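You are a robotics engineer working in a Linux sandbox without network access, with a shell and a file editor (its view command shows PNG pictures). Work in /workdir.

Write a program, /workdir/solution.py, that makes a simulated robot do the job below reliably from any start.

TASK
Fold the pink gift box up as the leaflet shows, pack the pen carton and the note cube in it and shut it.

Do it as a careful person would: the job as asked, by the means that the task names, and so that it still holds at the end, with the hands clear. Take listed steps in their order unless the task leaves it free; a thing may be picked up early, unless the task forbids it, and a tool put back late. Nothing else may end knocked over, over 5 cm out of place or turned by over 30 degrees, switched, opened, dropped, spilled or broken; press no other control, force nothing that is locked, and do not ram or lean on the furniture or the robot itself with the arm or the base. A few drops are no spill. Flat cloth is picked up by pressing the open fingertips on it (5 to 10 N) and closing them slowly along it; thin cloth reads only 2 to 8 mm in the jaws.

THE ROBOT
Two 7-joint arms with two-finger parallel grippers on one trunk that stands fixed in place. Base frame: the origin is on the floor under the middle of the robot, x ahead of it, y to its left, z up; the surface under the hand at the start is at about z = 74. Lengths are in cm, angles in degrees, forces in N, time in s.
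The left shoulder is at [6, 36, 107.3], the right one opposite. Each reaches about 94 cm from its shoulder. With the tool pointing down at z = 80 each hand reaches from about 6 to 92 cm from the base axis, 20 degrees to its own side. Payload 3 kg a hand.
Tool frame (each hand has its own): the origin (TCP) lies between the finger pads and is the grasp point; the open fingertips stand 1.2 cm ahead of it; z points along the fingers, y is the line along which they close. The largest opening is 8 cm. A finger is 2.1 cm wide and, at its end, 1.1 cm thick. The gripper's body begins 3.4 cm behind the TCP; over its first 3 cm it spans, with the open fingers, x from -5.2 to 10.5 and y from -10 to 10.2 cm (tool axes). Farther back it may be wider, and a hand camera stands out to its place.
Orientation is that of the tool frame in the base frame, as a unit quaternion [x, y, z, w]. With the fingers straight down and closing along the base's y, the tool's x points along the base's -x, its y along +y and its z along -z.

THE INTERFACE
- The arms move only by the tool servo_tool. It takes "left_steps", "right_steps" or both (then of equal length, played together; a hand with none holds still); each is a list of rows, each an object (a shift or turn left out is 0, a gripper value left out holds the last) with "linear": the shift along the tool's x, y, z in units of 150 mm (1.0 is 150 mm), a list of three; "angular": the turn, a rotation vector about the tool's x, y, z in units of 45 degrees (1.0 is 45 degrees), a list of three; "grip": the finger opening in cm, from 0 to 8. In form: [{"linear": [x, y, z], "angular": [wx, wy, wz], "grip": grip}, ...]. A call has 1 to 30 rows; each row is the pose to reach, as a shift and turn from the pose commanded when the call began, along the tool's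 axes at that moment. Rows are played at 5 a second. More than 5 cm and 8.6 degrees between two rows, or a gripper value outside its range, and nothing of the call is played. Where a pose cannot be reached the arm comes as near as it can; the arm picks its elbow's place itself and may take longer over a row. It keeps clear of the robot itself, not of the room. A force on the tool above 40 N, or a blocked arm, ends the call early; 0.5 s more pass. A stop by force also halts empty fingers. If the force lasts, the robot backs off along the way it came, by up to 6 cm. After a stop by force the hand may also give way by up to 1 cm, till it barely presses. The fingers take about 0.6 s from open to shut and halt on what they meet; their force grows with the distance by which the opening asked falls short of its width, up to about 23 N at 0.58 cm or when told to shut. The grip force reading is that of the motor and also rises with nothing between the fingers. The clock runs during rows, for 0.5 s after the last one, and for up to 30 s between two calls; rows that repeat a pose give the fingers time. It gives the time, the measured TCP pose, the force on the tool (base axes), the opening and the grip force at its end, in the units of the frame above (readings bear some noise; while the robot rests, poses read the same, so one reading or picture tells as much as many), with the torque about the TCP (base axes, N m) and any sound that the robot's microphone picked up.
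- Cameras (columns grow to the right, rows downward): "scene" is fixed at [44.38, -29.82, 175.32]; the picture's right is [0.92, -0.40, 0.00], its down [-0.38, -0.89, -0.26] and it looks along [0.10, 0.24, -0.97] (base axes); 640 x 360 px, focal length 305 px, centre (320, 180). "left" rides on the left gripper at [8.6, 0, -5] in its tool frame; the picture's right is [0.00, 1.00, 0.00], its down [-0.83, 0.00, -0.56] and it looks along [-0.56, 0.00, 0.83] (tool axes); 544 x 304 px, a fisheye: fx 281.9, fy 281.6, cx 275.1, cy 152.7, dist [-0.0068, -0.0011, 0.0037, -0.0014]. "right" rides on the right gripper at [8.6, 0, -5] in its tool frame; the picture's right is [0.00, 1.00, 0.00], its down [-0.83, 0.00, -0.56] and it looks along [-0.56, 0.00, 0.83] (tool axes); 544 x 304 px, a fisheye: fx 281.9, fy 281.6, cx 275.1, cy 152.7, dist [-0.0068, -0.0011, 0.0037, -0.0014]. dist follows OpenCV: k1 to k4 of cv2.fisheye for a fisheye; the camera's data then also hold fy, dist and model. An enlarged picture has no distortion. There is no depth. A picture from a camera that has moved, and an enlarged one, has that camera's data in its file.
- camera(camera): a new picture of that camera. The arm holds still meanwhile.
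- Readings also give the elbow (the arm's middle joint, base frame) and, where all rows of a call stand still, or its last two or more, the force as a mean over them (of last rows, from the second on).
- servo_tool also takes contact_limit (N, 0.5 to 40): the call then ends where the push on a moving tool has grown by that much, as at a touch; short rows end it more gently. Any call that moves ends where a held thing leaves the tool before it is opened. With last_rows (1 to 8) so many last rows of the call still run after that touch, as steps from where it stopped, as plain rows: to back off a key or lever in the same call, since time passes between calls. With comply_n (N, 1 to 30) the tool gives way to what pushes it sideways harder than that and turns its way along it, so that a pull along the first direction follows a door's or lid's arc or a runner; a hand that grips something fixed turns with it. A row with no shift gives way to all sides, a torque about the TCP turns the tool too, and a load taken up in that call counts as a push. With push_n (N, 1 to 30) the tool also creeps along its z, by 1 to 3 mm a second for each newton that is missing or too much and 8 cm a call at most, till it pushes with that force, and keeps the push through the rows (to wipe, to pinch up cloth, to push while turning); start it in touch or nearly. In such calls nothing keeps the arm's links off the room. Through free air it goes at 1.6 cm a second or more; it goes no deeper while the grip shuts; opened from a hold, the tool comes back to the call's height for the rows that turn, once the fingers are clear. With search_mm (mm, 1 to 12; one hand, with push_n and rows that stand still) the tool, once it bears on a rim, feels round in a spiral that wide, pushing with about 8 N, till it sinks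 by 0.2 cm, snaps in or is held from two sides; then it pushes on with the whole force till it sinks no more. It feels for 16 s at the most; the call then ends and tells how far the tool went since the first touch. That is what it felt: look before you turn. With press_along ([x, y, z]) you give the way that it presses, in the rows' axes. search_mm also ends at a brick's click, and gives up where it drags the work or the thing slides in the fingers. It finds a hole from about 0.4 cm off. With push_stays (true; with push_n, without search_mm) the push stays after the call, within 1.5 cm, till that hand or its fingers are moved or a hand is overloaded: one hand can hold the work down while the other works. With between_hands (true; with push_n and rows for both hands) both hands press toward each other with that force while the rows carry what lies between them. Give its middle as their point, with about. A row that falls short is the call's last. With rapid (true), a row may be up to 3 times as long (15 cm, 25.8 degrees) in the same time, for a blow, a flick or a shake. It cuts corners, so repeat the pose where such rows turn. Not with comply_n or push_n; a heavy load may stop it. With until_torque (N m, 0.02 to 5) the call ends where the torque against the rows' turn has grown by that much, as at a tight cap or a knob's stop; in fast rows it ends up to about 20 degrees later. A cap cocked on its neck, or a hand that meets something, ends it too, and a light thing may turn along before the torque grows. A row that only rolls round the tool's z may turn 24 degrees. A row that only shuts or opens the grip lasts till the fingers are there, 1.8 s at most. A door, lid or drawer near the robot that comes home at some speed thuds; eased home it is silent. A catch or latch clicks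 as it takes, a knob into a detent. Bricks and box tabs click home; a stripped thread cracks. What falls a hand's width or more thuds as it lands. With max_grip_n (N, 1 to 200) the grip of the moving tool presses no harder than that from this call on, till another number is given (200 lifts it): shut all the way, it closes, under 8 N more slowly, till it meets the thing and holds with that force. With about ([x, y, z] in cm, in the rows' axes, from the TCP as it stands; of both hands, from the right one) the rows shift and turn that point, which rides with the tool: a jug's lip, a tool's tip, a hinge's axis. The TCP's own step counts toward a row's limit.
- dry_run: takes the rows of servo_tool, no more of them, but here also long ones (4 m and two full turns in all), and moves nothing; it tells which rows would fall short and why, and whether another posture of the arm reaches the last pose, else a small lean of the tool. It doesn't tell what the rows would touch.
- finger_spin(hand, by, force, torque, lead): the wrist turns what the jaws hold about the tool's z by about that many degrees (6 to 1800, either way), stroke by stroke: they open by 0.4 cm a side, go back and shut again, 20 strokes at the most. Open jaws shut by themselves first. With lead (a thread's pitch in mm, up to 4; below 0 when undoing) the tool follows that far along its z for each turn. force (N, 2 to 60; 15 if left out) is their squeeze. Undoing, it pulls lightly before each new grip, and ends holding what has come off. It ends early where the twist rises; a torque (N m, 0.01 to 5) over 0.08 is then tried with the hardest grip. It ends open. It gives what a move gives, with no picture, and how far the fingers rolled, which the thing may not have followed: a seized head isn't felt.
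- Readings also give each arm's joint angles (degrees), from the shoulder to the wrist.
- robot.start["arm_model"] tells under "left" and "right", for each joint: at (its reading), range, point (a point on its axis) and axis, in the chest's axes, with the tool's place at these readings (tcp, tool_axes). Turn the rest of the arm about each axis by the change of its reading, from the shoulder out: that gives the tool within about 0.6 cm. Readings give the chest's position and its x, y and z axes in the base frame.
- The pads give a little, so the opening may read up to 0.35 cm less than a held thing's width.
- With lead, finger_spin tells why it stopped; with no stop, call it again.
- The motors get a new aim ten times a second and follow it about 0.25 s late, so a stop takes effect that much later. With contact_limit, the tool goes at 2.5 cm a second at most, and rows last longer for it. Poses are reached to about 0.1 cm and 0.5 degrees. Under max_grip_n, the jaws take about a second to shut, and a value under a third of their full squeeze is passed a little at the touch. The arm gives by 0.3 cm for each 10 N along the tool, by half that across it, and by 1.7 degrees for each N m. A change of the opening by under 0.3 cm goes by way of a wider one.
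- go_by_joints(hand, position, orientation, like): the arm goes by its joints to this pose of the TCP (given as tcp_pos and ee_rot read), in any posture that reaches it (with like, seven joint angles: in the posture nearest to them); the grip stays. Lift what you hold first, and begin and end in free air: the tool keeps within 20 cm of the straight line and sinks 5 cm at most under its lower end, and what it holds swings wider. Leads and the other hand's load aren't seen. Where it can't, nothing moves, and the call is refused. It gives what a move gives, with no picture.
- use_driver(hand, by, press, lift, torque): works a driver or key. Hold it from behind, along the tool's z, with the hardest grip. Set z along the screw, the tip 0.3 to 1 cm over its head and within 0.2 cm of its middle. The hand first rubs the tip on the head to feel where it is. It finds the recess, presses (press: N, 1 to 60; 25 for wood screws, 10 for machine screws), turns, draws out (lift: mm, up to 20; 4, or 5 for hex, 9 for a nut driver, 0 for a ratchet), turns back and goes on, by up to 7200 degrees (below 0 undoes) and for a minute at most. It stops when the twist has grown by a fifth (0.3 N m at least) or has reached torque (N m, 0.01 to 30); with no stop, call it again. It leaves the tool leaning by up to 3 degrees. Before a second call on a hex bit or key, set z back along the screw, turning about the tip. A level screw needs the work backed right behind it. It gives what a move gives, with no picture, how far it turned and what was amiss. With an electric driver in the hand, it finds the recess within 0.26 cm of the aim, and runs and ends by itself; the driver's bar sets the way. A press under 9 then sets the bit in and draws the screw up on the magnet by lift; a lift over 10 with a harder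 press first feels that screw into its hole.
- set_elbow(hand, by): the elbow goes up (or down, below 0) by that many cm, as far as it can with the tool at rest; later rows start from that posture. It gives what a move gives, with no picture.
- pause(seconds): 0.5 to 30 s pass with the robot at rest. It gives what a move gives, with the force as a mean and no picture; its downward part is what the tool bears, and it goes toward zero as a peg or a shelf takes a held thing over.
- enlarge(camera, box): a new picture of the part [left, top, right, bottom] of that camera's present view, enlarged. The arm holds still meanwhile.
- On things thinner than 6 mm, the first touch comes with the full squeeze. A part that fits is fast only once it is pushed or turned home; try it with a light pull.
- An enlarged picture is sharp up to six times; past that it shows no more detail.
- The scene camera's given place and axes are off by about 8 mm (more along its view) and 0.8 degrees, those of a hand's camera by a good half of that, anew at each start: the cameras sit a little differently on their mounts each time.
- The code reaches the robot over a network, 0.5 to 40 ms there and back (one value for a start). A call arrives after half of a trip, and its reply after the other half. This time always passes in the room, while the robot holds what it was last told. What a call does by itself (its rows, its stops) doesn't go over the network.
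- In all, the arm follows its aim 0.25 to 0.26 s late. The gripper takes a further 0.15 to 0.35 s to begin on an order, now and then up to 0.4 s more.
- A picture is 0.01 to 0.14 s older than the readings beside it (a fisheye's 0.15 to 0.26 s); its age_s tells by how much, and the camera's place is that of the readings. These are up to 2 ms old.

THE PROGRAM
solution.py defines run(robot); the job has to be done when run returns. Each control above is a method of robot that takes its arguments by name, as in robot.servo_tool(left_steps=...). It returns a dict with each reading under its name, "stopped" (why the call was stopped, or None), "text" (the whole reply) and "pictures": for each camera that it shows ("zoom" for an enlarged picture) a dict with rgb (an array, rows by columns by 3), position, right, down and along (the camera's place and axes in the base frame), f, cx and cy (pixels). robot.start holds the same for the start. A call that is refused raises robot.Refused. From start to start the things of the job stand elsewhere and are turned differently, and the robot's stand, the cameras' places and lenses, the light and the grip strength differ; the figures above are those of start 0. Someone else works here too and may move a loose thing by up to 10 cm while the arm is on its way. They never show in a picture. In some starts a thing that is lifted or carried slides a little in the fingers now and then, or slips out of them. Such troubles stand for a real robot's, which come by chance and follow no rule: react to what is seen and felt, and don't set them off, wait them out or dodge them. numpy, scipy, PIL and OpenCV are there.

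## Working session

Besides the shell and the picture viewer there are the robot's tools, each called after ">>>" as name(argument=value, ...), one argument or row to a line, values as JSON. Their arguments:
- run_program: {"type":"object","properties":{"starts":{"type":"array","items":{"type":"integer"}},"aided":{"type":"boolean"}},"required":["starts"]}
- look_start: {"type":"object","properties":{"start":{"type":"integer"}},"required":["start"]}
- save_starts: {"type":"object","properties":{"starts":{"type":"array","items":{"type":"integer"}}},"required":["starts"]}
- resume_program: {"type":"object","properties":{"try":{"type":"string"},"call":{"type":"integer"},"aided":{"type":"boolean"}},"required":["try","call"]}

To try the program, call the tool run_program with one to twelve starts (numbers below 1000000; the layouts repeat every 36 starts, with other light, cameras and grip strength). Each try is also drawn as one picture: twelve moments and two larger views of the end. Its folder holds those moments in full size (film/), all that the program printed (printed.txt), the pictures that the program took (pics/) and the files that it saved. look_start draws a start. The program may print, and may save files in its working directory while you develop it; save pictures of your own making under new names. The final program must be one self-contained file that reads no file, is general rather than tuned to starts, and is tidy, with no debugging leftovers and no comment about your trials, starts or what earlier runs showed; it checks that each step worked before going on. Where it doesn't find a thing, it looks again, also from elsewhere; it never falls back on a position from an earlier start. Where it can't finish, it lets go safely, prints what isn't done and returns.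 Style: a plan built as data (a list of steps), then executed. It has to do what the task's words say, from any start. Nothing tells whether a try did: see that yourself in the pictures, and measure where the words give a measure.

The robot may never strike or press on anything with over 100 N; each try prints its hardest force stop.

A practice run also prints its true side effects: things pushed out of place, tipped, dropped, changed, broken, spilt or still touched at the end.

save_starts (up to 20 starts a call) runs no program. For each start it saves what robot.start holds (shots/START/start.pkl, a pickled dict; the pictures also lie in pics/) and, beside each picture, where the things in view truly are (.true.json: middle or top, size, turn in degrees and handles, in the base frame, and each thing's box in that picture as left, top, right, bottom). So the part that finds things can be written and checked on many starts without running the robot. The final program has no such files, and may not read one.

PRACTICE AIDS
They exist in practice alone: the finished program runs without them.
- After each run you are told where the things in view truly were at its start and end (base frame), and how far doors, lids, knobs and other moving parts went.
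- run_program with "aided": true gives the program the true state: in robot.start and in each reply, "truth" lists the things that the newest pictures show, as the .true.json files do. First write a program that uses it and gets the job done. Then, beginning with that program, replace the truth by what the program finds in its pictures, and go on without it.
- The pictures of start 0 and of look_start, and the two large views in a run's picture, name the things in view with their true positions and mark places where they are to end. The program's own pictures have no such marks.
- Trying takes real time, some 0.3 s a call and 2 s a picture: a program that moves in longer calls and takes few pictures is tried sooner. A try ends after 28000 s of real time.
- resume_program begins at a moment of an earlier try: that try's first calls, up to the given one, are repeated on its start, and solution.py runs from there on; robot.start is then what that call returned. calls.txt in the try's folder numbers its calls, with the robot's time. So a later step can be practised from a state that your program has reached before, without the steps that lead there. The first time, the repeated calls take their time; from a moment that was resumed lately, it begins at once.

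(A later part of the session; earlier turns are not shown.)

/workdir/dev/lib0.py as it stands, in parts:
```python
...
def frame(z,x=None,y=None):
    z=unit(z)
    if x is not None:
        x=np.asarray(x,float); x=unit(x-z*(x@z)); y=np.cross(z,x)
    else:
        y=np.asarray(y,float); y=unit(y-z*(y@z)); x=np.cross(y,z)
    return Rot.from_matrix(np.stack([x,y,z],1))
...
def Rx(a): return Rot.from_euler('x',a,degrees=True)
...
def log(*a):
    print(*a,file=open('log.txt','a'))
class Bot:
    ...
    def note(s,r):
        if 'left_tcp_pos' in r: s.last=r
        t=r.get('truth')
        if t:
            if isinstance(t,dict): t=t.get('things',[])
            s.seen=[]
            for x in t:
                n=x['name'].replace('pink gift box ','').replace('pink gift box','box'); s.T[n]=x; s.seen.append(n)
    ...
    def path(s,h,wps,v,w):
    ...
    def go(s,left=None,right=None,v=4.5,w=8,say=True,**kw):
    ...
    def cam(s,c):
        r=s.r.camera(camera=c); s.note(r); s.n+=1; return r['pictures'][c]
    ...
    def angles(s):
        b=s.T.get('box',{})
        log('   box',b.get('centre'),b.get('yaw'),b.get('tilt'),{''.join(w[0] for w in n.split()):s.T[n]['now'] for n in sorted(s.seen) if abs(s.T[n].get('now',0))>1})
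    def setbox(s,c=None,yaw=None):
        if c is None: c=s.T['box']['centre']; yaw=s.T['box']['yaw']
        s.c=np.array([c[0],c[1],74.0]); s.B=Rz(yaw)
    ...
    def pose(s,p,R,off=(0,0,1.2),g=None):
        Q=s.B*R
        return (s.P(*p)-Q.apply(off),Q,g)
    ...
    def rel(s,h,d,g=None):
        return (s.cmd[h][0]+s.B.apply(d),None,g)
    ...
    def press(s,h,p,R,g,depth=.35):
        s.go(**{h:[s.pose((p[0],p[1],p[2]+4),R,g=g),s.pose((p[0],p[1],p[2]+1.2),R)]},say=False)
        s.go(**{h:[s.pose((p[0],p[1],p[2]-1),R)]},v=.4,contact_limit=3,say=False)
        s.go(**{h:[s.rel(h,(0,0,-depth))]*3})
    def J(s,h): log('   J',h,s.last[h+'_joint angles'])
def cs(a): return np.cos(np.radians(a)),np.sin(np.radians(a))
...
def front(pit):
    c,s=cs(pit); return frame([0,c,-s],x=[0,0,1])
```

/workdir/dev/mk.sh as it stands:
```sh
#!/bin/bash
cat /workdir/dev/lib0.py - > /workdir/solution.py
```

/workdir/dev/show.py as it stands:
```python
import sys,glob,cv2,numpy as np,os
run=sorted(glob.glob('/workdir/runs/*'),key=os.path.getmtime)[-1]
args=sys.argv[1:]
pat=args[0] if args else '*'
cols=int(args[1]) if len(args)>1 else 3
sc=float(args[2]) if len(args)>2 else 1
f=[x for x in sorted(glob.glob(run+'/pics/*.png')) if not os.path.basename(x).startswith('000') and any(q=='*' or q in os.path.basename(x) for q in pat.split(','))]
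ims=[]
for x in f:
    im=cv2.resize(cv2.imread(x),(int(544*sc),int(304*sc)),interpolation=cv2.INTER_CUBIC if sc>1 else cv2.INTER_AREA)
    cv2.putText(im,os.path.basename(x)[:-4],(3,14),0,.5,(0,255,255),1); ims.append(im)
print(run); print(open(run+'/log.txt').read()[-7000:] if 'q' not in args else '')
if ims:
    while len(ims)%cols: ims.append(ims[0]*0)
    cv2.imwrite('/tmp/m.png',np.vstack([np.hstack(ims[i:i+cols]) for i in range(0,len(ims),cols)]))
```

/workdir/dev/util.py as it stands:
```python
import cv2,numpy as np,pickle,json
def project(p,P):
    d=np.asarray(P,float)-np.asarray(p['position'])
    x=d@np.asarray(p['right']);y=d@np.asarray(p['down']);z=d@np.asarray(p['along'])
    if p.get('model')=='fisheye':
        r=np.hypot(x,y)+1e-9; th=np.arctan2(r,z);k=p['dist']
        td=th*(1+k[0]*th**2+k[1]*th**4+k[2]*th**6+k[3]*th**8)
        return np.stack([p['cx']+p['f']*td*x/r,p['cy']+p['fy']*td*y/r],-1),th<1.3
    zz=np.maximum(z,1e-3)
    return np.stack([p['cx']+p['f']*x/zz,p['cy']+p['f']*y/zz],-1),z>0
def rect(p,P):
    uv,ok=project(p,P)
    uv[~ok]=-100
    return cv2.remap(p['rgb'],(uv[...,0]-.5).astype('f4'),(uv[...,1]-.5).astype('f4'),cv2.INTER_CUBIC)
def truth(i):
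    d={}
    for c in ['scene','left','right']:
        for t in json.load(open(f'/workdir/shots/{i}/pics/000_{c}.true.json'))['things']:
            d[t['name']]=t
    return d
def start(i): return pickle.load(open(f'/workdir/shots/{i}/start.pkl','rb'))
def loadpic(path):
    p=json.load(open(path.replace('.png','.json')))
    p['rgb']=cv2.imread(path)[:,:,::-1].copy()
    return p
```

```bash
cd /workdir; dev/mk.sh <<'E'
def run(robot):
    b=Bot(robot); b.setbox([44.5,6.1,0],-93)
    def cage(z,g=None): return dict(left=[b.pose((-12.9,12.6,z),D,g=g)],right=[b.pose((12.9,12.6,z),D,g=g)])
    b.setbox([42,6,0],-90)
    b.go(**cage(.03),v=.6); b.angles(); b.go(**cage(6))
    b.cam('right'); b.angles(); b.setbox()
    RL=Rx(-25)*D
    b.go(right=[b.pose((16,0,14),frame([0,0,-1],x=[1,0,0]),g=0),b.pose((10,-12,12),frame([0,0,-1],x=[.5,1,0])),b.pose((7,-13,6),front(50))],left=[b.pose((-6,0,8),RL)],say=False)
    b.press('left',(-5,-3,.7),RL,5,.6); b.cam('right'); b.angles()
    def arc(a,s=1.2,d=0):
        p=max(35,min(a-30,90)); c,sn=cs(a); w=np.array([-c,sn]); n=np.array([-sn,-c]); cp,sp=cs(p); t=np.array([cp,-sp]); x=np.array([sp,cp])
        H=np.array([-5.9,.15])+(.15+d)*n
        q=H+5.5*w+s*t-1.05*x if a<p else H+(5.5-s)*w-1.05*x
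        return b.pose((7,q[0],q[1]),front(p))
    b.go(right=[b.pose((7,-13.5,2),front(35)),b.pose((7,-13.5,-2.5),front(35)),arc(0,d=.5)],v=2)
    def cyc(top,lo,hold=0,fr=0):
        b.go(right=[arc(a) for a in range(fr,top+1,8)]+[arc(top)]*6); b.angles()
        if hold: b.note(robot.pause(seconds=hold))
        b.go(right=[arc(a) for a in range(top,lo-1,-8)]+[(None,)]*4); b.angles()
    cyc(60,10); cyc(90,15,0,10); cyc(90,15,10,15)
    b.go(left=[b.rel('left',(0,0,2))],say=False); b.press('left',(-5,2,.7),RL,5,.6)
    cyc(110,20,0,15); cyc(130,30,0,20); cyc(150,40,0,30); b.cam('right'); cyc(165,50,0,40)
    b.note(robot.pause(seconds=10)); b.angles()
E
```

```text
(no output)
```

>>> resume_program(
  try="013_start8",
  call=3,
  aided=true,
)

```text
start 8: the program ran to its end; ended at 85 s after 30 calls; force stops 0; side effects: desk set is still touched; picture: runs/016_start8/film.png
truly, at the start (base frame, cm): pink gift box middle [44.5, 6.1, 74.1], turned -93.0 degrees; pen carton middle [66.5, 27.7, 74.8], turned -132.0 degrees; pink gift box inside top [44.9, 6.1, 74.3], turned -93.0 degrees; note cube middle [40.2, -30.6, 75.2], turned 105.0 degrees; pink gift box right back ear middle [52.4, -6.4, 74.1], turned to 0.0 degrees (shut 90.0, open 0.0); pink gift box right inner wall middle [43.6, -12.6, 74.1], turned to 0.0 degrees (shut 90.0, open 0.0); pink gift box right lid wing middle [61.3, -5.5, 74.1], turned to 0.0 degrees (shut 90.0, open 0.0); pink gift box right wall top middle [43.7, -9.6, 74.1], turned to 0.0 degrees (shut 90.0, open 0.0); pink gift box right outer wall middle [43.9, -6.5, 74.1], turned to -0.0 degrees (shut 90.0, open 0.0); pink gift box left inner wall middle [45.5, 24.8, 74.1], turned to 0.0 degrees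 (shut 90.0, open 0.0); pink gift box left back ear middle [53.6, 17.8, 74.1], turned to 0.0 degrees (shut 90.0, open 0.0); pink gift box left wall top middle [45.3, 21.8, 74.1], turned to 0.0 degrees (shut 90.0, open 0.0); pink gift box back wall middle [53.2, 5.7, 74.1], turned to -0.0 degrees (shut 90.0, open 0.0); pink gift box left lid wing middle [62.3, 15.9, 74.1], turned to 0.0 degrees (shut 90.0, open 0.0); pink gift box left outer wall middle [45.2, 18.7, 74.1], turned to -0.0 degrees (shut 90.0, open 0.0); pink gift box lid middle [61.7, 5.3, 74.1], turned to -0.0 degrees (shut 90.0, open 0.0)
truly, at the end (base frame, cm): pink gift box middle [44.1, 6.0, 74.1], turned -81.0 degrees; pen carton middle [66.8, 28.5, 74.8], turned -133.0 degrees; pink gift box inside top [44.5, 6.1, 74.3], turned -81.0 degrees; note cube middle [40.2, -30.6, 75.2], turned 105.0 degrees; pink gift box front wall middle [35.8, 4.8, 75.3], turned to 24.2 degrees (shut 90.0, open 0.0); pink gift box right front ear middle [37.7, -7.2, 75.2], turned to 0.0 degrees (shut 90.0, open 0.0); pink gift box back wall middle [52.7, 7.3, 74.1], turned to 0.0 degrees (shut 90.0, open 0.0); pink gift box left outer wall middle [42.2, 18.5, 74.2], turned to 0.3 degrees (shut 90.0, open 0.0); pink gift box left back ear middle [50.7, 19.2, 74.2], turned to 0.4 degrees (shut 90.0, open 0.0); pink gift box left wall top middle [41.8, 21.5, 74.2], turned to -0.0 degrees (shut 90.0, open 0.0); pink gift box right outer wall middle [46.0, -6.4, 74.2], turned to 0.0 degrees (shut 90.0, open 0.0); pink gift box left front ear middle [34.1, 16.7, 75.2], turned to 0.0 degrees (shut 90.0, open 0.0); pink gift box right wall top middle [46.4, -9.5, 74.2], turned to -0.0 degrees (shut 90.0, open 0.0); pink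 gift box left inner wall middle [41.3, 24.5, 74.2], turned to -0.0 degrees (shut 90.0, open 0.0); pink gift box right inner wall middle [46.9, -12.5, 74.2], turned to -0.0 degrees (shut 90.0, open 0.0); pink gift box lid middle [61.1, 8.6, 74.2], turned to -0.0 degrees (shut 90.0, open 0.0)
truly, parts that move: pink gift box right back ear turns from 90 (shut) to 0 (open) degrees: 0 at the start, 0 to 0.1 on the way, 0.1 at the end; pink gift box right inner wall turns from 90 (shut) to 0 (open) degrees: 0 at the start, 0 to 0 on the way, -0 at the end; pink gift box right lid wing turns from 90 (shut) to 0 (open) degrees: 0 at the start, 0 to 0 on the way, 0 at the end; pink gift box right wall top turns from 90 (shut) to 0 (open) degrees: 0 at the start, 0 to 0 on the way, -0 at the end; pink gift box right outer wall turns from 90 (shut) to 0 (open) degrees: -0 at the start, -0 to -0 on the way, 0 at the end; pink gift box left inner wall turns from 90 (shut) to 0 (open) degrees: 0 at the start, 0 to 0 on the way, -0 at the end; pink gift box left back ear turns from 90 (shut) to 0 (open) degrees: 0 at the start, 0 to 0.4 on the way, 0.4 at the end; pink gift box left wall top turns from 90 (shut) to 0 (open) degrees: 0 at the start, 0 to 0 on the way, -0 at the end
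```

```bash
cd /workdir; python3 dev/show.py
```

```text
/workdir/runs/016_start8
#1 l tip=[-12.9   12.73   0.  ] e=0.13 F=[-0.5  0.7  3. ] g=0.0 r tip=[12.92 12.77  0.04] e=0.17 F=[-0.7 -0.3 -0.2] g=0.0
   box [42.7, 5.9, 74.1] -90.0 0 {}
#2 l tip=[-13.02  12.64   5.95] e=0.14 F=[-0.8  1.1 -0.2] g=0.0 r tip=[12.85 12.59  5.92] e=0.09 F=[-0.2  0.7 -0.5] g=0.0
   box [42.6, 5.9, 74.2] -90.0 0 {}
#6 l tip=[-5.07 -2.97  0.71] e=0.00 F=[ 0.4 -0.6  0.5] g=5.04 TOUCH
#7 l tip=[-5.02 -2.94  0.69] e=0.58 F=[-1.9 -4.4 16.7] g=5.04
   box [42.6, 5.8, 74.1] -90.0 0 {}
#9 r tip=[  6.81 -13.51  -2.02] e=0.00 F=[-0.5  0.5 -0.4] g=0.0 right hand out of reach, approached as far as the arm can: row 6 (row 6: the arm would meet the robot's body; 
#10 r tip=[ 7.13 -8.87  2.89] e=0.16 F=[ 0.4 -3.2 -3.4] g=0.0
   box [43.3, 5.7, 74.1] -87.0 0 {'fw': 48.2}
#11 r tip=[  7.07 -10.9   -0.36] e=0.09 F=[0.4 0.6 0. ] g=0.0
   box [43.3, 5.8, 74.1] -87.0 0 {'fw': 22.7}
#12 r tip=[ 7.11 -7.06  3.89] e=0.15 F=[ 0.7 -4.7 -1.1] g=0.0
   box [43.8, 5.9, 74.1] -84.0 0 {'fw': 64.5}
#13 r tip=[  7.15 -10.78   0.16] e=0.15 F=[ 0.5  0.6 -0.3] g=0.0
   box [43.8, 5.9, 74.1] -83.0 0 {'fw': 32.0}
#14 r tip=[ 7.06 -7.27  4.04] e=0.33 F=[ 0.6 -6.3  3.7] g=0.0
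   box [44.1, 6.0, 74.1] -82.0 0 {'fw': 41.5}
#15 r tip=[  7.2  -10.84   0.11] e=0.21 F=[ 0.3  0.8 -0.1] g=0.0
   box [44.1, 6.0, 74.1] -81.0 0 {'fw': 30.6}
#18 l tip=[-4.88  1.98  0.74] e=0.00 F=[-0.3  0.2  0. ] g=5.06 TOUCH
#19 l tip=[-4.86  2.02  0.7 ] e=0.56 F=[-3.  -4.4 14.6] g=5.01
#20 r tip=[ 7.18 -5.64  3.94] e=0.22 F=[-0.5 -0.2 -0.4] g=0.0
   box [44.1, 6.0, 74.1] -81.0 0 {'fw': 30.6}
#21 r tip=[  7.25 -10.82   0.56] e=0.29 F=[0.  1.1 0.8] g=0.0
   box [44.1, 6.0, 74.1] -81.0 0 {'fw': 27.5}
#22 r tip=[ 7.26 -5.56  4.02] e=0.00 F=[-0.3  0.7 -0.5] g=0.0 right hand out of reach, approached as far as the arm can: row 13 (row 13: the arm would meet the other arm; s
   box [44.1, 6.0, 74.1] -81.0 0 {'fw': 27.5}
#23 r tip=[ 7.24 -5.58  4.03] e=0.00 F=[0.3 0.3 0.6] g=0.0 right hand out of reach, approached as far as the arm can: row 1 (row 1: the arm would meet the other arm; sho
   box [44.1, 6.0, 74.1] -81.0 0 {'fw': 27.5}
#24 r tip=[ 6.96 -5.6   4.04] e=0.00 F=[ 0.4 -0.1  0.3] g=0.0 right hand out of reach, approached as far as the arm can: row 17 (row 17: the arm would meet the other arm; s
   box [44.1, 6.0, 74.1] -81.0 0 {'fw': 24.3}
#25 r tip=[ 6.95 -5.6   4.04] e=0.00 F=[ 0.1  0.4 -0.3] g=0.0 right hand out of reach, approached as far as the arm can: row 1 (row 1: the arm would meet the other arm; sho
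   box [44.1, 6.0, 74.1] -81.0 0 {'fw': 24.3}
#27 r tip=[ 7.02 -5.46  4.04] e=0.00 F=[ 0.   0.1 -0.3] g=0.0 right hand out of reach, approached as far as the arm can: row 16 (row 16: the arm would meet the other arm; s
   box [44.1, 6.0, 74.1] -81.0 0 {'fw': 24.2}
#28 r tip=[ 7.06 -5.46  4.02] e=0.00 F=[-0.  -0.2  1.2] g=0.0 right hand out of reach, approached as far as the arm can: row 1 (row 1: the arm would meet the other arm; sho
   box [44.1, 6.0, 74.1] -81.0 0 {'fw': 24.2}
   box [44.1, 6.0, 74.1] -81.0 0 {'fw': 24.2}
```

```bash
cd /workdir; cat runs/016_start8/calls.txt | head -22 | tr '\n' ';'; python3 - <<'E'
import sys; sys.path.insert(0,'dev')
from util import *
for i in range(36):
    t=truth(i); b=t.get('pink gift box',{}); p=t.get('pen carton',{}); c=t.get('note cube',{})
    print(i,b.get('centre',[0,0])[:2],b.get('yaw'),p.get('centre',[0,0])[:2],p.get('yaw'),c.get('centre',[0,0])[:2],c.get('yaw'))
E
dev/mk.sh <<'E'
def wall(a):
    c,s=cs(a); return frame([0,c,-s],x=[1,0,0])
def run(robot):
    b=Bot(robot); b.setbox([43.8,5.9,0],-83.5)
    b.go(left=[b.rel('left',(0,0,3)),b.rel('left',(-15,0,12))],right=[b.rel('right',(0,-2,0)),b.rel('right',(0,-3,8))])
    def arc(a,r=4.6,g=None):
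        c,s=cs(a); return b.pose((3,-5.9-r*c,.15+r*s),wall(a),off=(0,0,0),g=g)
    b.go(right=[arc(58,10,5.6)]); b.cam('right'); b.angles()
    b.go(right=[arc(58)],v=1); b.go(right=[arc(58,g=0)]*5); b.angles(); b.J('right')
    cur=58
    def to(a,hold=0):
        nonlocal cur
        b.go(right=[arc(x) for x in np.linspace(cur,a,2+int(abs(a-cur)/6))]+[(None,)]*3); cur=a
        log('   M',b.B.inv().apply(b.last['right_moment'])); b.angles()
        if hold:
            b.note(robot.pause(seconds=hold)); log('   M',b.B.inv().apply(b.last['right_moment']),b.B.inv().apply(b.last['right_contact_force']))
    def rest(a):
        to(a); b.go(right=[arc(a,g=4)]*5,say=False); log('  REST'); b.angles(); b.go(right=[arc(a,g=0)]*5,say=False)
    to(90); rest(58); to(110); rest(60); to(110,15); rest(62); to(110); rest(62); to(126); b.cam('left'); rest(70); to(126,10); rest(72)
E
```

```text
1 1.8 s servo_tool;2 2.7 s servo_tool;3 4.1 s servo_tool;4 5.8 s servo_tool;5 6.7 s servo_tool;6 6.8 s camera;7 12.6 s servo_tool;8 13.7 s servo_tool;9 15.1 s servo_tool;10 16.3 s servo_tool;11 16.3 s camera;12 18.1 s servo_tool;13 21.4 s servo_tool;14 24.1 s servo_tool;15 28.1 s servo_tool;16 31.4 s servo_tool;17 35.2 s servo_tool;18 45.7 s pause;19 49.0 s servo_tool;20 49.8 s servo_tool;21 50.9 s servo_tool;22 52.5 s servo_tool;0 [61.7, -3.5] -118.0 [63.6, 27.4] -48.0 [65.5, -44.6] 3.0
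1 [61.4, 15.4] -133.0 [57.4, 44.2] -43.0 [56.7, -11.3] 112.0
2 [60.8, -9.7] -23.0 [59.5, 21.8] 34.0 [47.5, -47.9] 109.0
3 [65.2, 25.0] 176.0 [59.5, 45.7] -177.0 [51.1, -14.9] 163.0
4 [67.8, 17.1] 177.0 [55.9, 41.4] 96.0 [50.7, -26.1] -34.0
5 [56.3, 9.7] -176.0 [65.9, 33.7] 30.0 [45.6, -22.1] -42.0
6 [59.6, 8.4] -146.0 [57.2, 38.4] -153.0 [48.2, -17.0] -139.0
7 [54.7, 10.8] -103.0 [62.6, 46.2] -105.0 [47.0, -18.4] 5.0
8 [44.5, 6.1] -93.0 [66.5, 27.7] -132.0 [40.2, -30.6] 105.0
9 [49.8, 5.7] -97.0 [47.7, 36.8] 135.0 [42.0, -29.1] 71.0
10 [51.7, 0.5] -125.0 [61.9, 36.9] 61.0 [46.0, -26.1] -48.0
11 [55.0, -5.7] -97.0 [57.6, 25.2] 177.0 [66.1, -30.0] 160.0
12 [58.7, 15.3] -85.0 [61.6, 46.7] -111.0 [74.3, -12.8] 143.0
13 [56.1, 6.7] -79.0 [70.1, 36.7] 115.0 [57.2, -26.5] -35.0
14 [47.5, 0.1] -84.0 [59.0, 25.3] 1.0 [49.9, -31.0] 36.0
15 [54.7, 2.2] -70.0 [52.6, 32.2] 158.0 [43.8, -20.5] 89.0
16 [42.7, 9.3] -73.0 [42.4, 43.0] -42.0 [43.3, -17.3] 49.0
17 [62.7, -2.8] 164.0 [55.7, 24.0] 29.0 [62.8, -35.4] -176.0
18 [57.4, 25.2] -55.0 [60.7, 53.0] -96.0 [49.6, -3.5] -78.0
19 [53.7, -4.8] -109.0 [49.2, 26.0] 59.0 [58.3, -35.9] -77.0
20 [61.5, 7.6] -70.0 [76.9, 33.0] 163.0 [57.3, -21.7] -116.0
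21 [50.6, 3.6] -69.0 [63.2, 35.2] 165.0 [47.2, -28.3] 113.0
22 [59.1, -1.4] -154.0 [45.5, 24.5] 151.0 [41.2, -33.6] -138.0
23 [50.6, -5.6] -134.0 [64.1, 22.5] -65.0 [48.8, -41.4] -161.0
24 [52.9, 0.0] -99.0 [50.4, 31.3] -60.0 [62.5, -31.4] 45.0
25 [46.1, 1.3] -88.0 [50.9, 35.6] -154.0 [54.8, -27.7] -168.0
26 [59.4, 6.9] 140.0 [58.6, 30.9] -163.0 [59.0, -22.6] 39.0
27 [48.8, -2.8] -85.0 [70.8, 22.3] 55.0 [56.4, -29.0] 87.0
28 [57.4, 11.3] -177.0 [52.8, 36.2] 166.0 [52.8, -39.0] 169.0
29 [53.3, 4.2] -72.0 [72.6, 31.4] 121.0 [73.0, -12.4] -31.0
30 [39.9, 9.7] -99.0 [51.0, 39.9] 87.0 [50.2, -28.3] -79.0
31 [60.9, -3.5] -81.0 [75.2, 21.3] -19.0 [85.9, -19.0] 11.0
32 [55.4, -10.8] -87.0 [51.4, 26.5] -127.0 [45.5, -38.2] 71.0
33 [62.8, 4.7] -134.0 [73.8, 40.9] -73.0 [63.9, -26.3] -30.0
34 [54.3, 9.5] -85.0 [60.4, 41.7] -156.0 [70.4, -8.2] -147.0
35 [46.3, 7.2] -55.0 [44.6, 39.0] -176.0 [42.3, -15.6] -54.0
```

>>> resume_program(
  try="016_start8",
  call=16,
  aided=true,
)

```text
start 8: the program ran to its end; ended at 127 s after 32 calls; force stops 0; side effects: none; picture: runs/017_start8/film.png
truly, at the start (base frame, cm): pink gift box middle [44.5, 6.1, 74.1], turned -93.0 degrees; pen carton middle [66.5, 27.7, 74.8], turned -132.0 degrees; pink gift box inside top [44.9, 6.1, 74.3], turned -93.0 degrees; note cube middle [40.2, -30.6, 75.2], turned 105.0 degrees; pink gift box right back ear middle [52.4, -6.4, 74.1], turned to 0.0 degrees (shut 90.0, open 0.0); pink gift box right inner wall middle [43.6, -12.6, 74.1], turned to 0.0 degrees (shut 90.0, open 0.0); pink gift box right lid wing middle [61.3, -5.5, 74.1], turned to 0.0 degrees (shut 90.0, open 0.0); pink gift box right wall top middle [43.7, -9.6, 74.1], turned to 0.0 degrees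 (shut 90.0, open 0.0); pink gift box right outer wall middle [43.9, -6.5, 74.1], turned to -0.0 degrees (shut 90.0, open 0.0); pink gift box left inner wall middle [45.5, 24.8, 74.1], turned to 0.0 degrees (shut 90.0, open 0.0); pink gift box left back ear middle [53.6, 17.8, 74.1], turned to 0.0 degrees (shut 90.0, open 0.0); pink gift box left wall top middle [45.3, 21.8, 74.1], turned to 0.0 degrees (shut 90.0, open 0.0); pink gift box back wall middle [53.2, 5.7, 74.1], turned to -0.0 degrees (shut 90.0, open 0.0); pink gift box left lid wing middle [62.3, 15.9, 74.1], turned to 0.0 degrees (shut 90.0, open 0.0); pink gift box left outer wall middle [45.2, 18.7, 74.1], turned to -0.0 degrees (shut 90.0, open 0.0); pink gift box lid middle [61.7, 5.3, 74.1], turned to -0.0 degrees (shut 90.0, open 0.0)
truly, at the end (base frame, cm): pink gift box middle [48.4, 6.6, 74.2], turned -83.0 degrees; pen carton middle [66.5, 28.5, 74.8], turned -136.0 degrees; pink gift box inside top [48.8, 6.7, 74.3], turned -83.0 degrees; note cube middle [40.2, -30.6, 75.2], turned 105.0 degrees; pink gift box front wall middle [40.2, 5.6, 75.6], turned to 32.3 degrees (shut 90.0, open 0.0); pink gift box right front ear middle [41.8, -6.4, 75.5], turned to 0.0 degrees (shut 90.0, open 0.0); pink gift box left front ear middle [38.9, 17.6, 75.5], turned to 0.0 degrees (shut 90.0, open 0.0); pink gift box left inner wall middle [46.1, 25.2, 74.2], turned to -0.0 degrees (shut 90.0, open 0.0); pink gift box left wall top middle [46.5, 22.2, 74.2], turned to -0.0 degrees (shut 90.0, open 0.0); pink gift box right outer wall middle [49.9, -5.9, 74.2], turned to 0.1 degrees (shut 90.0, open 0.0); pink gift box left outer wall middle [46.9, 19.1, 74.2], turned to 0.1 degrees (shut 90.0,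 open 0.0); pink gift box right wall top middle [50.3, -8.9, 74.2], turned to -0.0 degrees (shut 90.0, open 0.0); pink gift box right inner wall middle [50.7, -12.0, 74.2], turned to -0.0 degrees (shut 90.0, open 0.0); pink gift box back wall middle [57.0, 7.7, 74.2], turned to -0.2 degrees (shut 90.0, open 0.0); pink gift box left back ear middle [55.4, 19.7, 74.2], turned to 0.2 degrees (shut 90.0, open 0.0); pink gift box right back ear middle [58.3, -4.4, 74.2], turned to 0.0 degrees (shut 90.0, open 0.0)
truly, parts that move: pink gift box right back ear turns from 90 (shut) to 0 (open) degrees: 0 at the start, 0 to 0 on the way, 0 at the end; pink gift box right inner wall turns from 90 (shut) to 0 (open) degrees: 0 at the start, 0 to 0 on the way, -0 at the end; pink gift box right lid wing turns from 90 (shut) to 0 (open) degrees: 0 at the start, 0 to 0 on the way, 0 at the end; pink gift box right wall top turns from 90 (shut) to 0 (open) degrees: 0 at the start, 0 to 0 on the way, -0 at the end; pink gift box right outer wall turns from 90 (shut) to 0 (open) degrees: -0 at the start, -0 to 0.1 on the way, 0.1 at the end; pink gift box left inner wall turns from 90 (shut) to 0 (open) degrees: 0 at the start, 0 to 0 on the way, -0 at the end; pink gift box left back ear turns from 90 (shut) to 0 (open) degrees: 0 at the start, 0 to 0.2 on the way, 0.2 at the end; pink gift box left wall top turns from 90 (shut) to 0 (open) degrees: 0 at the start, 0 to 0 on the way, -0 at the end
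```

```bash
cd /workdir; python3 dev/show.py
```

```text
/workdir/runs/017_start8
#1 l tip=[-20.42  -3.58  12.14] e=0.74 F=[-1.3 -0.5 -0.8] g=5.01 r tip=[  5.9  -15.8    8.23] e=0.15 F=[-0.  -0.1  0.3] g=0.02
#2 r tip=[  3.02 -10.53   7.68] e=0.08 F=[-0.3  0.5  0.1] g=5.66
   box [43.7, 6.0, 74.1] -85.0 0 {'fw': 32.9}
#4 r tip=[ 2.98 -7.75  3.06] e=0.06 F=[0.1 0.4 0.8] g=5.66
#5 r tip=[ 2.98 -7.69  3.19] e=0.15 F=[1.1 0.8 2.8] g=0.4
   box [45.5, 6.2, 74.1] -84.0 0 {'fw': 42.2}
   J right [31.2, 25.2, 20.5, 137.4, -103.4, 30.1, 50.1]
#6 r tip=[ 2.95 -5.96  3.74] e=0.21 F=[-0.3 -0.3  3.1] g=0.68
   M [ 0.2  -0.01  0.06]
   box [46.9, 6.5, 74.1] -83.0 0 {'fw': 50.7}
#7 r tip=[ 2.94 -7.7   3.13] e=0.11 F=[ 0.6 -1.2  2.9] g=0.36
   M [0.15 0.14 0.03]
   box [45.9, 6.2, 74.1] -84.0 0 {'fw': 38.2}
  REST
   box [45.9, 6.2, 74.2] -84.0 0 {'fw': 33.0}
#10 r tip=[ 3.17 -5.84  3.49] e=0.00 F=[2.3 0.4 0. ] g=0.01 stopped in row 8 (right hand): the held thing left the tool; the commanded pose is now the measured one
   M [-0.09  0.11  0.02]
   box [48.4, 6.6, 74.2] -83.0 0 {'fw': 32.3}
#11 r tip=[ 2.81 -7.74  3.1 ] e=0.23 F=[ 0.2 -0.3  0.5] g=0.01
   M [ 0.01 -0.    0.05]
   box [48.4, 6.6, 74.2] -83.0 0 {'fw': 32.3}
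  REST
   box [48.4, 6.6, 74.2] -83.0 0 {'fw': 32.3}
#14 r tip=[ 2.92 -4.97  3.39] e=0.25 F=[ 0.4  0.2 -0.1] g=0.0
   M [ 0.05 -0.01 -0.04]
   box [48.4, 6.6, 74.2] -83.0 0 {'fw': 32.3}
   M [0.03 0.01 0.  ] [-0.3   0.03 -0.7 ]
#15 r tip=[ 2.83 -7.76  3.17] e=0.31 F=[ 0.2 -0.   0.5] g=0.0
   M [-0.04 -0.02  0.01]
   box [48.4, 6.6, 74.2] -83.0 0 {'fw': 32.3}
  REST
   box [48.4, 6.6, 74.2] -83.0 0 {'fw': 32.3}
#18 r tip=[ 2.82 -4.87  3.39] e=0.23 F=[-0.3  0.2  0.2] g=0.0
   M [-0.02 -0.03  0.03]
   box [48.4, 6.6, 74.2] -83.0 0 {'fw': 32.3}
#19 r tip=[ 2.8  -7.69  3.23] e=0.29 F=[ 0.6  0.5 -0.7] g=0.0
   M [ 0.    0.   -0.01]
   box [48.4, 6.6, 74.2] -83.0 0 {'fw': 32.3}
  REST
   box [48.4, 6.6, 74.2] -83.0 0 {'fw': 32.3}
#22 r tip=[ 2.88 -4.12  3.  ] e=0.27 F=[-0.6  0.1  0.6] g=0.0
   M [-0.02 -0.02 -0.02]
   box [48.4, 6.6, 74.2] -83.0 0 {'fw': 32.3}
#24 r tip=[ 2.8  -7.25  3.42] e=0.29 F=[ 0.7  0.2 -0.5] g=0.0
   M [0.   0.01 0.  ]
   box [48.4, 6.6, 74.2] -83.0 0 {'fw': 32.3}
  REST
   box [48.4, 6.6, 74.2] -83.0 0 {'fw': 32.3}
#27 r tip=[ 2.81 -4.09  2.91] e=0.27 F=[ 0.1 -0.2 -0.7] g=0.0
   M [-0.   -0.01 -0.04]
   box [48.4, 6.6, 74.2] -83.0 0 {'fw': 32.3}
   M [-0.01  0.01  0.01] [-0.34 -0.36 -0.2 ]
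#28 r tip=[ 2.85 -7.22  3.51] e=0.33 F=[ 0.2  0.4 -0.2] g=0.0
   M [-0.01  0.01  0.02]
   box [48.4, 6.6, 74.2] -83.0 0 {'fw': 32.3}
  REST
   box [48.4, 6.6, 74.2] -83.0 0 {'fw': 32.3}
```

```bash
cd /workdir; dev/mk.sh <<'E'
def wall(a):
    c,s=cs(a); return frame([0,c,-s],x=[1,0,0])
def run(robot):
    b=Bot(robot); b.setbox([43.7,6,0],-85)
    def arc(a,r=3.0,g=None):
        c,s=cs(a); return b.pose((3,-5.9-r*c,.15+r*s),wall(a),off=(0,0,0),g=g)
    b.go(right=[arc(50,8,4.4),arc(50,4.3)],v=1); b.go(right=[arc(50,3.6,3),arc(50,3,2)],v=.3); b.angles()
    b.go(right=[arc(50,g=0)]*5); b.angles(); b.J('right'); b.cam('right')
    cur=50; b.setbox()
    def to(a,hold=0):
        nonlocal cur
        b.go(right=[arc(x,3 if x<105 else 3+(x-105)/20*1.3) for x in np.linspace(cur,a,2+int(abs(a-cur)/6))]+[(None,)]*3); cur=a
        log('   M',b.B.inv().apply(b.last['right_moment'])); b.angles()
        if b.last['right_finger_gap']<.05: raise SystemExit
        if hold:
            b.note(robot.pause(seconds=hold)); log('   M',b.B.inv().apply(b.last['right_moment']),b.B.inv().apply(b.last['right_contact_force']))
    def rest(a):
        to(a); b.go(right=[arc(a,g=2)]*5,say=False); log('  REST'); b.angles(); b.go(right=[arc(a,g=0)]*5,say=False)
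    to(90); rest(55); to(110); rest(60); to(110,15); rest(62); to(110); rest(62); to(123); b.cam('left'); rest(70); to(123,10); rest(72)
E
```

```text
(no output)
```

>>> resume_program(
  try="017_start8",
  call=19,
  aided=true,
)

```text
start 8: the program ran to its end; ended at 131 s after 31 calls; force stops 0; side effects: desk set front is still touched; picture: runs/018_start8/film.png
truly, at the start (base frame, cm): pink gift box middle [44.5, 6.1, 74.1], turned -93.0 degrees; pen carton middle [66.5, 27.7, 74.8], turned -132.0 degrees; pink gift box inside top [44.9, 6.1, 74.3], turned -93.0 degrees; note cube middle [40.2, -30.6, 75.2], turned 105.0 degrees; pink gift box right back ear middle [52.4, -6.4, 74.1], turned to 0.0 degrees (shut 90.0, open 0.0); pink gift box right inner wall middle [43.6, -12.6, 74.1], turned to 0.0 degrees (shut 90.0, open 0.0); pink gift box right lid wing middle [61.3, -5.5, 74.1], turned to 0.0 degrees (shut 90.0, open 0.0); pink gift box right wall top middle [43.7, -9.6, 74.1], turned to 0.0 degrees (shut 90.0, open 0.0); pink gift box right outer wall middle [43.9, -6.5, 74.1], turned to -0.0 degrees (shut 90.0, open 0.0); pink gift box left inner wall middle [45.5, 24.8, 74.1], turned to 0.0 degrees (shut 90.0, open 0.0); pink gift box left back ear middle [53.6, 17.8, 74.1], turned to 0.0 degrees (shut 90.0, open 0.0); pink gift box left wall top middle [45.3, 21.8, 74.1], turned to 0.0 degrees (shut 90.0, open 0.0); pink gift box back wall middle [53.2, 5.7, 74.1], turned to -0.0 degrees (shut 90.0, open 0.0); pink gift box left lid wing middle [62.3, 15.9, 74.1], turned to 0.0 degrees (shut 90.0, open 0.0); pink gift box left outer wall middle [45.2, 18.7, 74.1], turned to -0.0 degrees (shut 90.0, open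 0.0); pink gift box lid middle [61.7, 5.3, 74.1], turned to -0.0 degrees (shut 90.0, open 0.0)
truly, at the end (base frame, cm): pink gift box middle [44.8, 5.7, 74.2], turned -85.0 degrees; pen carton middle [66.5, 28.0, 74.8], turned -134.0 degrees; pink gift box inside top [45.2, 5.7, 74.3], turned -85.0 degrees; note cube middle [40.2, -30.6, 75.2], turned 105.0 degrees; pink gift box front wall middle [38.1, 5.1, 76.7], turned to 71.0 degrees (shut 90.0, open 0.0); pink gift box right front ear middle [39.1, -6.9, 76.6], turned to 0.0 degrees (shut 90.0, open 0.0); pink gift box right outer wall middle [45.9, -6.9, 74.2], turned to 0.3 degrees (shut 90.0, open 0.0); pink gift box left front ear middle [37.1, 17.2, 76.6], turned to 0.0 degrees (shut 90.0, open 0.0); pink gift box left inner wall middle [43.3, 24.3, 74.2], turned to -0.0 degrees (shut 90.0, open 0.0); pink gift box left wall top middle [43.5, 21.3, 74.2], turned to -0.0 degrees (shut 90.0, open 0.0); pink gift box right wall top middle [46.1, -10.0, 74.2], turned to -0.0 degrees (shut 90.0, open 0.0); pink gift box left outer wall middle [43.8, 18.2, 74.2], turned to 0.1 degrees (shut 90.0, open 0.0); pink gift box back wall middle [53.5, 6.4, 74.2], turned to -0.0 degrees (shut 90.0, open 0.0); pink gift box right inner wall middle [46.4, -13.0, 74.2], turned to -0.0 degrees (shut 90.0, open 0.0); pink gift box right back ear middle [54.3, -5.7, 74.2], turned to 0.3 degrees (shut 90.0, open 0.0); pink gift box left back ear middle [52.3, 18.4, 74.2], turned to 0.2 degrees (shut 90.0, open 0.0)
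truly, parts that move: pink gift box right back ear turns from 90 (shut) to 0 (open) degrees: 0 at the start, 0 to 0.3 on the way, 0.3 at the end; pink gift box right inner wall turns from 90 (shut) to 0 (open) degrees: 0 at the start, 0 to 0 on the way, -0 at the end; pink gift box right lid wing turns from 90 (shut) to 0 (open) degrees: 0 at the start, 0 to 0 on the way, 0 at the end; pink gift box right wall top turns from 90 (shut) to 0 (open) degrees: 0 at the start, 0 to 0 on the way, -0 at the end; pink gift box right outer wall turns from 90 (shut) to 0 (open) degrees: -0 at the start, -0 to 0.3 on the way, 0.3 at the end; pink gift box left inner wall turns from 90 (shut) to 0 (open) degrees: 0 at the start, 0 to 0 on the way, -0 at the end; pink gift box left back ear turns from 90 (shut) to 0 (open) degrees: 0 at the start, 0 to 0.2 on the way, 0.2 at the end; pink gift box left wall top turns from 90 (shut) to 0 (open) degrees: 0 at the start, 0 to 0 on the way, -0 at the end
```

```bash
cd /workdir; python3 dev/show.py
```

```text
/workdir/runs/018_start8
#1 r tip=[ 3.01 -7.96  2.5 ] e=0.08 F=[-0.1 -0.2 -0.2] g=4.45
#2 r tip=[ 2.99 -7.07  1.53] e=0.02 F=[ 0.3  0.1 -0.7] g=2.06
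   box [44.6, 6.0, 74.2] -84.0 0 {'fw': 33.0}
#3 r tip=[ 2.9  -6.79  1.98] e=0.51 F=[ 0.8  2.3 10.4] g=0.28
   box [44.6, 6.0, 74.1] -85.0 0 {'fw': 47.1}
   J right [34.9, 28.4, 20.6, 136.5, -111.0, 40.8, 60.8]
#5 r tip=[ 2.77 -5.67  2.68] e=0.79 F=[-3.7  3.5 14.8] g=0.27
   M [ 0.27 -0.18  0.02]
   box [44.9, 6.1, 74.1] -85.0 0 {'fw': 87.7}
#6 r tip=[ 2.75 -6.95  2.12] e=0.54 F=[-0.1 -2.8 12.6] g=0.28
   M [0.3  0.28 0.05]
   box [45.1, 6.0, 74.2] -85.0 0 {'fw': 53.2}
  REST
   box [45.1, 6.0, 74.2] -85.0 0 {'fw': 44.8}
#9 r tip=[ 2.79 -4.92  2.65] e=0.59 F=[-1.5  4.2 13.4] g=0.26
   M [ 0.18 -0.18  0.16]
   box [44.7, 6.0, 74.1] -84.0 0 {'fw': 108.7}
#10 r tip=[ 2.78 -6.99  2.31] e=0.66 F=[-1.2 -3.9 15.9] g=0.27
   M [0.21 0.28 0.04]
   box [44.9, 5.9, 74.2] -85.0 0 {'fw': 58.2}
  REST
   box [44.8, 5.9, 74.2] -85.0 0 {'fw': 55.8}
#13 r tip=[ 2.85 -4.93  2.55] e=0.49 F=[-1.1  1.4  9.3] g=0.27
   M [ 0.14  0.09 -0.02]
   box [44.7, 5.9, 74.1] -85.0 0 {'fw': 109.1}
   M [ 0.07  0.26 -0.02] [-1.89  1.37  7.7 ]
#14 r tip=[ 2.79 -6.86  2.33] e=0.63 F=[ 0.3 -2.1 16.4] g=0.27
   M [ 0.22  0.01 -0.04]
   box [45.0, 5.8, 74.2] -86.0 0 {'fw': 60.7}
  REST
   box [44.9, 5.8, 74.2] -86.0 0 {'fw': 61.1}
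#17 r tip=[ 2.89 -4.99  2.5 ] e=0.41 F=[-1.3  1.1  6.6] g=0.29
   M [ 0.01 -0.18 -0.07]
   box [44.7, 5.8, 74.1] -85.0 0 {'fw': 109.4}
#18 r tip=[ 2.81 -6.9   2.28] e=0.59 F=[ 0.7 -2.5 15.1] g=0.29
   M [ 0.16  0.26 -0.03]
   box [44.9, 5.7, 74.2] -86.0 0 {'fw': 60.7}
  REST
   box [44.8, 5.7, 74.1] -86.0 0 {'fw': 61.1}
#21 r tip=[ 2.96 -4.27  2.58] e=0.07 F=[-0.   1.   1.2] g=0.28
   M [ 0.14 -0.07  0.07]
   box [44.9, 5.7, 74.3] -85.0 2 {'bw': 1.6, 'fw': 120.6}
#23 r tip=[ 2.84 -6.56  2.43] e=0.60 F=[ 0.4 -1.  12. ] g=0.28
   M [ 0.16  0.33 -0.08]
   box [44.9, 5.7, 74.2] -86.0 0 {'fw': 69.1}
  REST
   box [44.9, 5.7, 74.2] -85.0 0 {'fw': 67.6}
#26 r tip=[ 2.99 -4.24  2.69] e=0.06 F=[ 0.3 -0.6  0.4] g=0.27
   M [ 0.14 -0.07  0.04]
   box [45.0, 5.6, 74.4] -85.0 2 {'bw': 2.0, 'fw': 120.1}
   M [ 0.15 -0.08  0.01] [ 0.6  -0.05  0.7 ]
#27 r tip=[ 2.86 -6.49  2.44] e=0.59 F=[ 2.1 -2.8 14.5] g=0.27
   M [ 0.13  0.32 -0.1 ]
   box [44.9, 5.6, 74.2] -86.0 0 {'fw': 70.9}
  REST
   box [44.8, 5.7, 74.2] -85.0 0 {'fw': 70.7}
```

```bash
cd /workdir
dev/mk.sh <<'E'
def wall(a):
    c,s=cs(a); return frame([0,c,-s],x=[1,0,0])
def run(robot):
    b=Bot(robot); b.setbox([44.7,5.8,0],-85)
    def arc(a,r=3.0,g=None):
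        c,s=cs(a); return b.pose((3,-5.9-r*c,.15+r*s),wall(a),off=(0,0,0),g=g)
    cur=72
    def to(a,hold=0):
        nonlocal cur
        b.go(right=[arc(x,3.3 if x<105 else 3.3+(x-105)/20) for x in np.linspace(cur,a,2+int(abs(a-cur)/6))]+[(None,)]*3); cur=a
        log('   M',b.B.inv().apply(b.last['right_moment'])); b.angles()
        if b.last['right_finger_gap']<.05: raise SystemExit
        for k in range(hold):
            b.note(robot.pause(seconds=30)); log('   M',b.B.inv().apply(b.last['right_moment']),b.B.inv().apply(b.last['right_contact_force']))
    def rest(a):
        to(a); b.go(right=[arc(a,3.3,g=2)]*5,say=False); log('  REST'); b.angles(); b.go(right=[arc(a,3.3,g=0)]*5,say=False)
    b.cam('left'); b.cam('right')
    to(123,1); rest(76); to(123,3); rest(80)
    b.go(right=[arc(80,3.3,g=3)]*5,say=False); b.note(robot.pause(seconds=20)); b.angles()
E
```

```text
(no output)
```

>>> resume_program(
  try="018_start8",
  call=50,
  aided=true,
)

```text
start 8: the program ran to its end; ended at 297 s after 16 calls; force stops 0; side effects: none; picture: runs/019_start8/film.png
truly, at the start (base frame, cm): pink gift box middle [44.5, 6.1, 74.1], turned -93.0 degrees; pen carton middle [66.5, 27.7, 74.8], turned -132.0 degrees; pink gift box inside top [44.9, 6.1, 74.3], turned -93.0 degrees; note cube middle [40.2, -30.6, 75.2], turned 105.0 degrees; pink gift box right back ear middle [52.4, -6.4, 74.1], turned to 0.0 degrees (shut 90.0, open 0.0); pink gift box right inner wall middle [43.6, -12.6, 74.1], turned to 0.0 degrees (shut 90.0, open 0.0); pink gift box right lid wing middle [61.3, -5.5, 74.1], turned to 0.0 degrees (shut 90.0, open 0.0); pink gift box right wall top middle [43.7, -9.6, 74.1], turned to 0.0 degrees (shut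 90.0, open 0.0); pink gift box right outer wall middle [43.9, -6.5, 74.1], turned to -0.0 degrees (shut 90.0, open 0.0); pink gift box left inner wall middle [45.5, 24.8, 74.1], turned to 0.0 degrees (shut 90.0, open 0.0); pink gift box left back ear middle [53.6, 17.8, 74.1], turned to 0.0 degrees (shut 90.0, open 0.0); pink gift box left wall top middle [45.3, 21.8, 74.1], turned to 0.0 degrees (shut 90.0, open 0.0); pink gift box back wall middle [53.2, 5.7, 74.1], turned to -0.0 degrees (shut 90.0, open 0.0); pink gift box left lid wing middle [62.3, 15.9, 74.1], turned to 0.0 degrees (shut 90.0, open 0.0); pink gift box left outer wall middle [45.2, 18.7, 74.1], turned to -0.0 degrees (shut 90.0, open 0.0); pink gift box lid middle [61.7, 5.3, 74.1], turned to -0.0 degrees (shut 90.0, open 0.0)
truly, at the end (base frame, cm): pink gift box middle [45.0, 5.3, 74.2], turned -85.0 degrees; pen carton middle [66.5, 28.0, 74.8], turned -134.0 degrees; pink gift box inside top [45.4, 5.3, 74.3], turned -85.0 degrees; note cube middle [40.2, -30.6, 75.2], turned 105.0 degrees; pink gift box front wall middle [38.3, 4.7, 76.8], turned to 73.0 degrees (shut 90.0, open 0.0); pink gift box right front ear middle [39.4, -7.3, 76.7], turned to 0.0 degrees (shut 90.0, open 0.0); pink gift box right outer wall middle [46.1, -7.3, 74.2], turned to 0.1 degrees (shut 90.0, open 0.0); pink gift box left front ear middle [37.3, 16.8, 76.7], turned to 0.0 degrees (shut 90.0, open 0.0); pink gift box left inner wall middle [43.4, 23.9, 74.2], turned to -0.0 degrees (shut 90.0, open 0.0); pink gift box left wall top middle [43.7, 20.9, 74.2], turned to -0.0 degrees (shut 90.0, open 0.0); pink gift box right wall top middle [46.4, -10.3, 74.2], turned to -0.0 degrees (shut 90.0, open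 0.0); pink gift box back wall middle [53.6, 6.0, 74.2], turned to -0.0 degrees (shut 90.0, open 0.0); pink gift box left outer wall middle [43.9, 17.8, 74.2], turned to 0.0 degrees (shut 90.0, open 0.0); pink gift box right inner wall middle [46.6, -13.4, 74.2], turned to -0.0 degrees (shut 90.0, open 0.0); pink gift box right back ear middle [54.6, -6.0, 74.2], turned to 0.2 degrees (shut 90.0, open 0.0); pink gift box left back ear middle [52.5, 18.1, 74.2], turned to 0.2 degrees (shut 90.0, open 0.0)
truly, parts that move: pink gift box right back ear turns from 90 (shut) to 0 (open) degrees: 0 at the start, 0 to 0.3 on the way, 0.2 at the end; pink gift box right inner wall turns from 90 (shut) to 0 (open) degrees: 0 at the start, 0 to 0 on the way, -0 at the end; pink gift box right lid wing turns from 90 (shut) to 0 (open) degrees: 0 at the start, 0 to 0 on the way, 0 at the end; pink gift box right wall top turns from 90 (shut) to 0 (open) degrees: 0 at the start, 0 to 0 on the way, -0 at the end; pink gift box right outer wall turns from 90 (shut) to 0 (open) degrees: -0 at the start, -0 to 0.3 on the way, 0.1 at the end; pink gift box left inner wall turns from 90 (shut) to 0 (open) degrees: 0 at the start, 0 to 0 on the way, -0 at the end; pink gift box left back ear turns from 90 (shut) to 0 (open) degrees: 0 at the start, 0 to 0.2 on the way, 0.2 at the end; pink gift box left wall top turns from 90 (shut) to 0 (open) degrees: 0 at the start, 0 to 0 on the way, -0 at the end
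```

```bash
cd /workdir; python3 dev/show.py
```

```text
/workdir/runs/019_start8
#3 r tip=[ 3.16 -4.24  2.15] e=0.53 F=[ 0.5 -0.4  2.1] g=0.29
   M [ 0.07  0.03 -0.04]
   box [45.1, 5.2, 74.1] -85.0 0 {'fw': 123.0}
   M [0.05 0.01 0.02] [1.51 0.07 3.7 ]
#4 r tip=[ 3.06 -6.15  2.42] e=0.35 F=[ 2.3  1.8 20.2] g=0.3
   M [ 0.25  0.28 -0.05]
   box [45.1, 5.3, 74.2] -85.0 0 {'fw': 75.4}
  REST
   box [45.1, 5.2, 74.1] -85.0 0 {'fw': 72.7}
#7 r tip=[ 3.05 -4.26  2.09] e=0.58 F=[-0.6 -0.8  2.5] g=0.27
   M [ 0.08 -0.03  0.02]
   box [45.1, 5.3, 74.1] -85.0 0 {'fw': 123.3}
   M [ 0.08 -0.08  0.  ] [ 0.09 -0.11  2.6 ]
   M [0.06 0.01 0.01] [ 0.02 -0.91  3.1 ]
   M [ 0.08 -0.05  0.  ] [ 0.5  -0.04  2.7 ]
#8 r tip=[ 2.99 -6.03  2.42] e=0.31 F=[ 2.1  2.5 18.2] g=0.28
   M [ 0.21  0.22 -0.04]
   box [45.1, 5.3, 74.2] -85.0 0 {'fw': 79.4}
  REST
   box [45.0, 5.3, 74.2] -85.0 0 {'fw': 73.0}
   box [45.0, 5.3, 74.2] -85.0 0 {'fw': 73.0}
```

```bash
cd /workdir
cat > dev/st1.py <<'E'
def away(lean): 
    c,s=cs(lean); return frame([0,-s,-c],x=[0,1,0])
def vert(x): return frame([0,0,-1],x=[x[0],x[1],0])
def wall(a,sg=1):
    c,s=cs(a); return frame([0,c,-s],x=[sg,0,0])
def farc(b,a,p0,s=1.3,d=0,u=0):
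    p=p0 if a<100 else p0+(a-100)*.3; c,sn=cs(a); w=np.array([-c,sn]); n=np.array([-sn,-c]); cp,sp=cs(p); t=np.array([cp,-sp]); x=np.array([sp,cp])
    H=np.array([-5.9,.15])+(.15+d)*n
    q=H+5.5*w+s*t-1.05*x if a<p else H+(5.5-s)*w+1.05*x*np.clip((a-p-90)/5,-1,1)
    return b.pose((u,q[0],q[1]),front(p))
def stageA(b):
    b.go(left=[b.pose((-13,8,12),vert((-1,0)),g=6),b.pose((-8,8,10),vert((0,1))),b.pose((0,4,6),away(20))],
         right=[b.pose((16,0,14),vert((1,0)),g=0),b.pose((12,-14,12),vert((.5,1))),b.pose((3,-14,6),front(45))],say=False); b.J('left'); b.J('right')
    b.press('left',(0,1.5,.7),away(20),6,.6); b.angles()
    b.go(right=[b.pose((0,-13.2,2),front(45)),b.pose((0,-13.2,-2),front(45)),farc(b,0,45,d=.3)],v=2)
    b.go(right=[farc(b,a,45) for a in range(0,46,5)]+[farc(b,a,45-(a-45)/5) for a in range(50,101,5)]+[(None,)]*2); b.angles()
    b.go(right=[farc(b,a,35) for a in range(100,40,-10)]); b.angles()
    b.go(left=[b.rel('left',(0,0,1.5))],say=False); b.go(left=[b.pose((0,12,2),away(15))],say=False); b.press('left',(0,12,.6),away(15),6,.6)
    for lo,hi in ((45,120),(120,150),(150,168)):
        b.go(right=[farc(b,a,35) for a in np.linspace(lo,hi,2+(hi-lo)//7)]+[(None,)]*3); b.angles()
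    b.note(b.r.pause(seconds=3))
    b.go(right=[farc(b,a,35) for a in range(165,65,-10)]+[b.pose((0,-11,8),front(40))]); b.angles()
    b.go(left=[b.rel('left',(0,0,6))],say=False); b.angles()
E
cat dev/st1.py - <<'E' | dev/mk.sh
def run(robot):
    b=Bot(robot); b.setbox([42.2,2,0],-90)
    def cage(z,g=None): return dict(left=[b.pose((-12.9,12.6,z),D,g=g)],right=[b.pose((12.9,12.6,z),D,g=g)])
    b.go(**cage(.03),v=.6); b.angles(); b.go(**cage(6))
    b.cam('right'); b.angles(); b.setbox()
    stageA(b)
E
```

```text
(no output)
```

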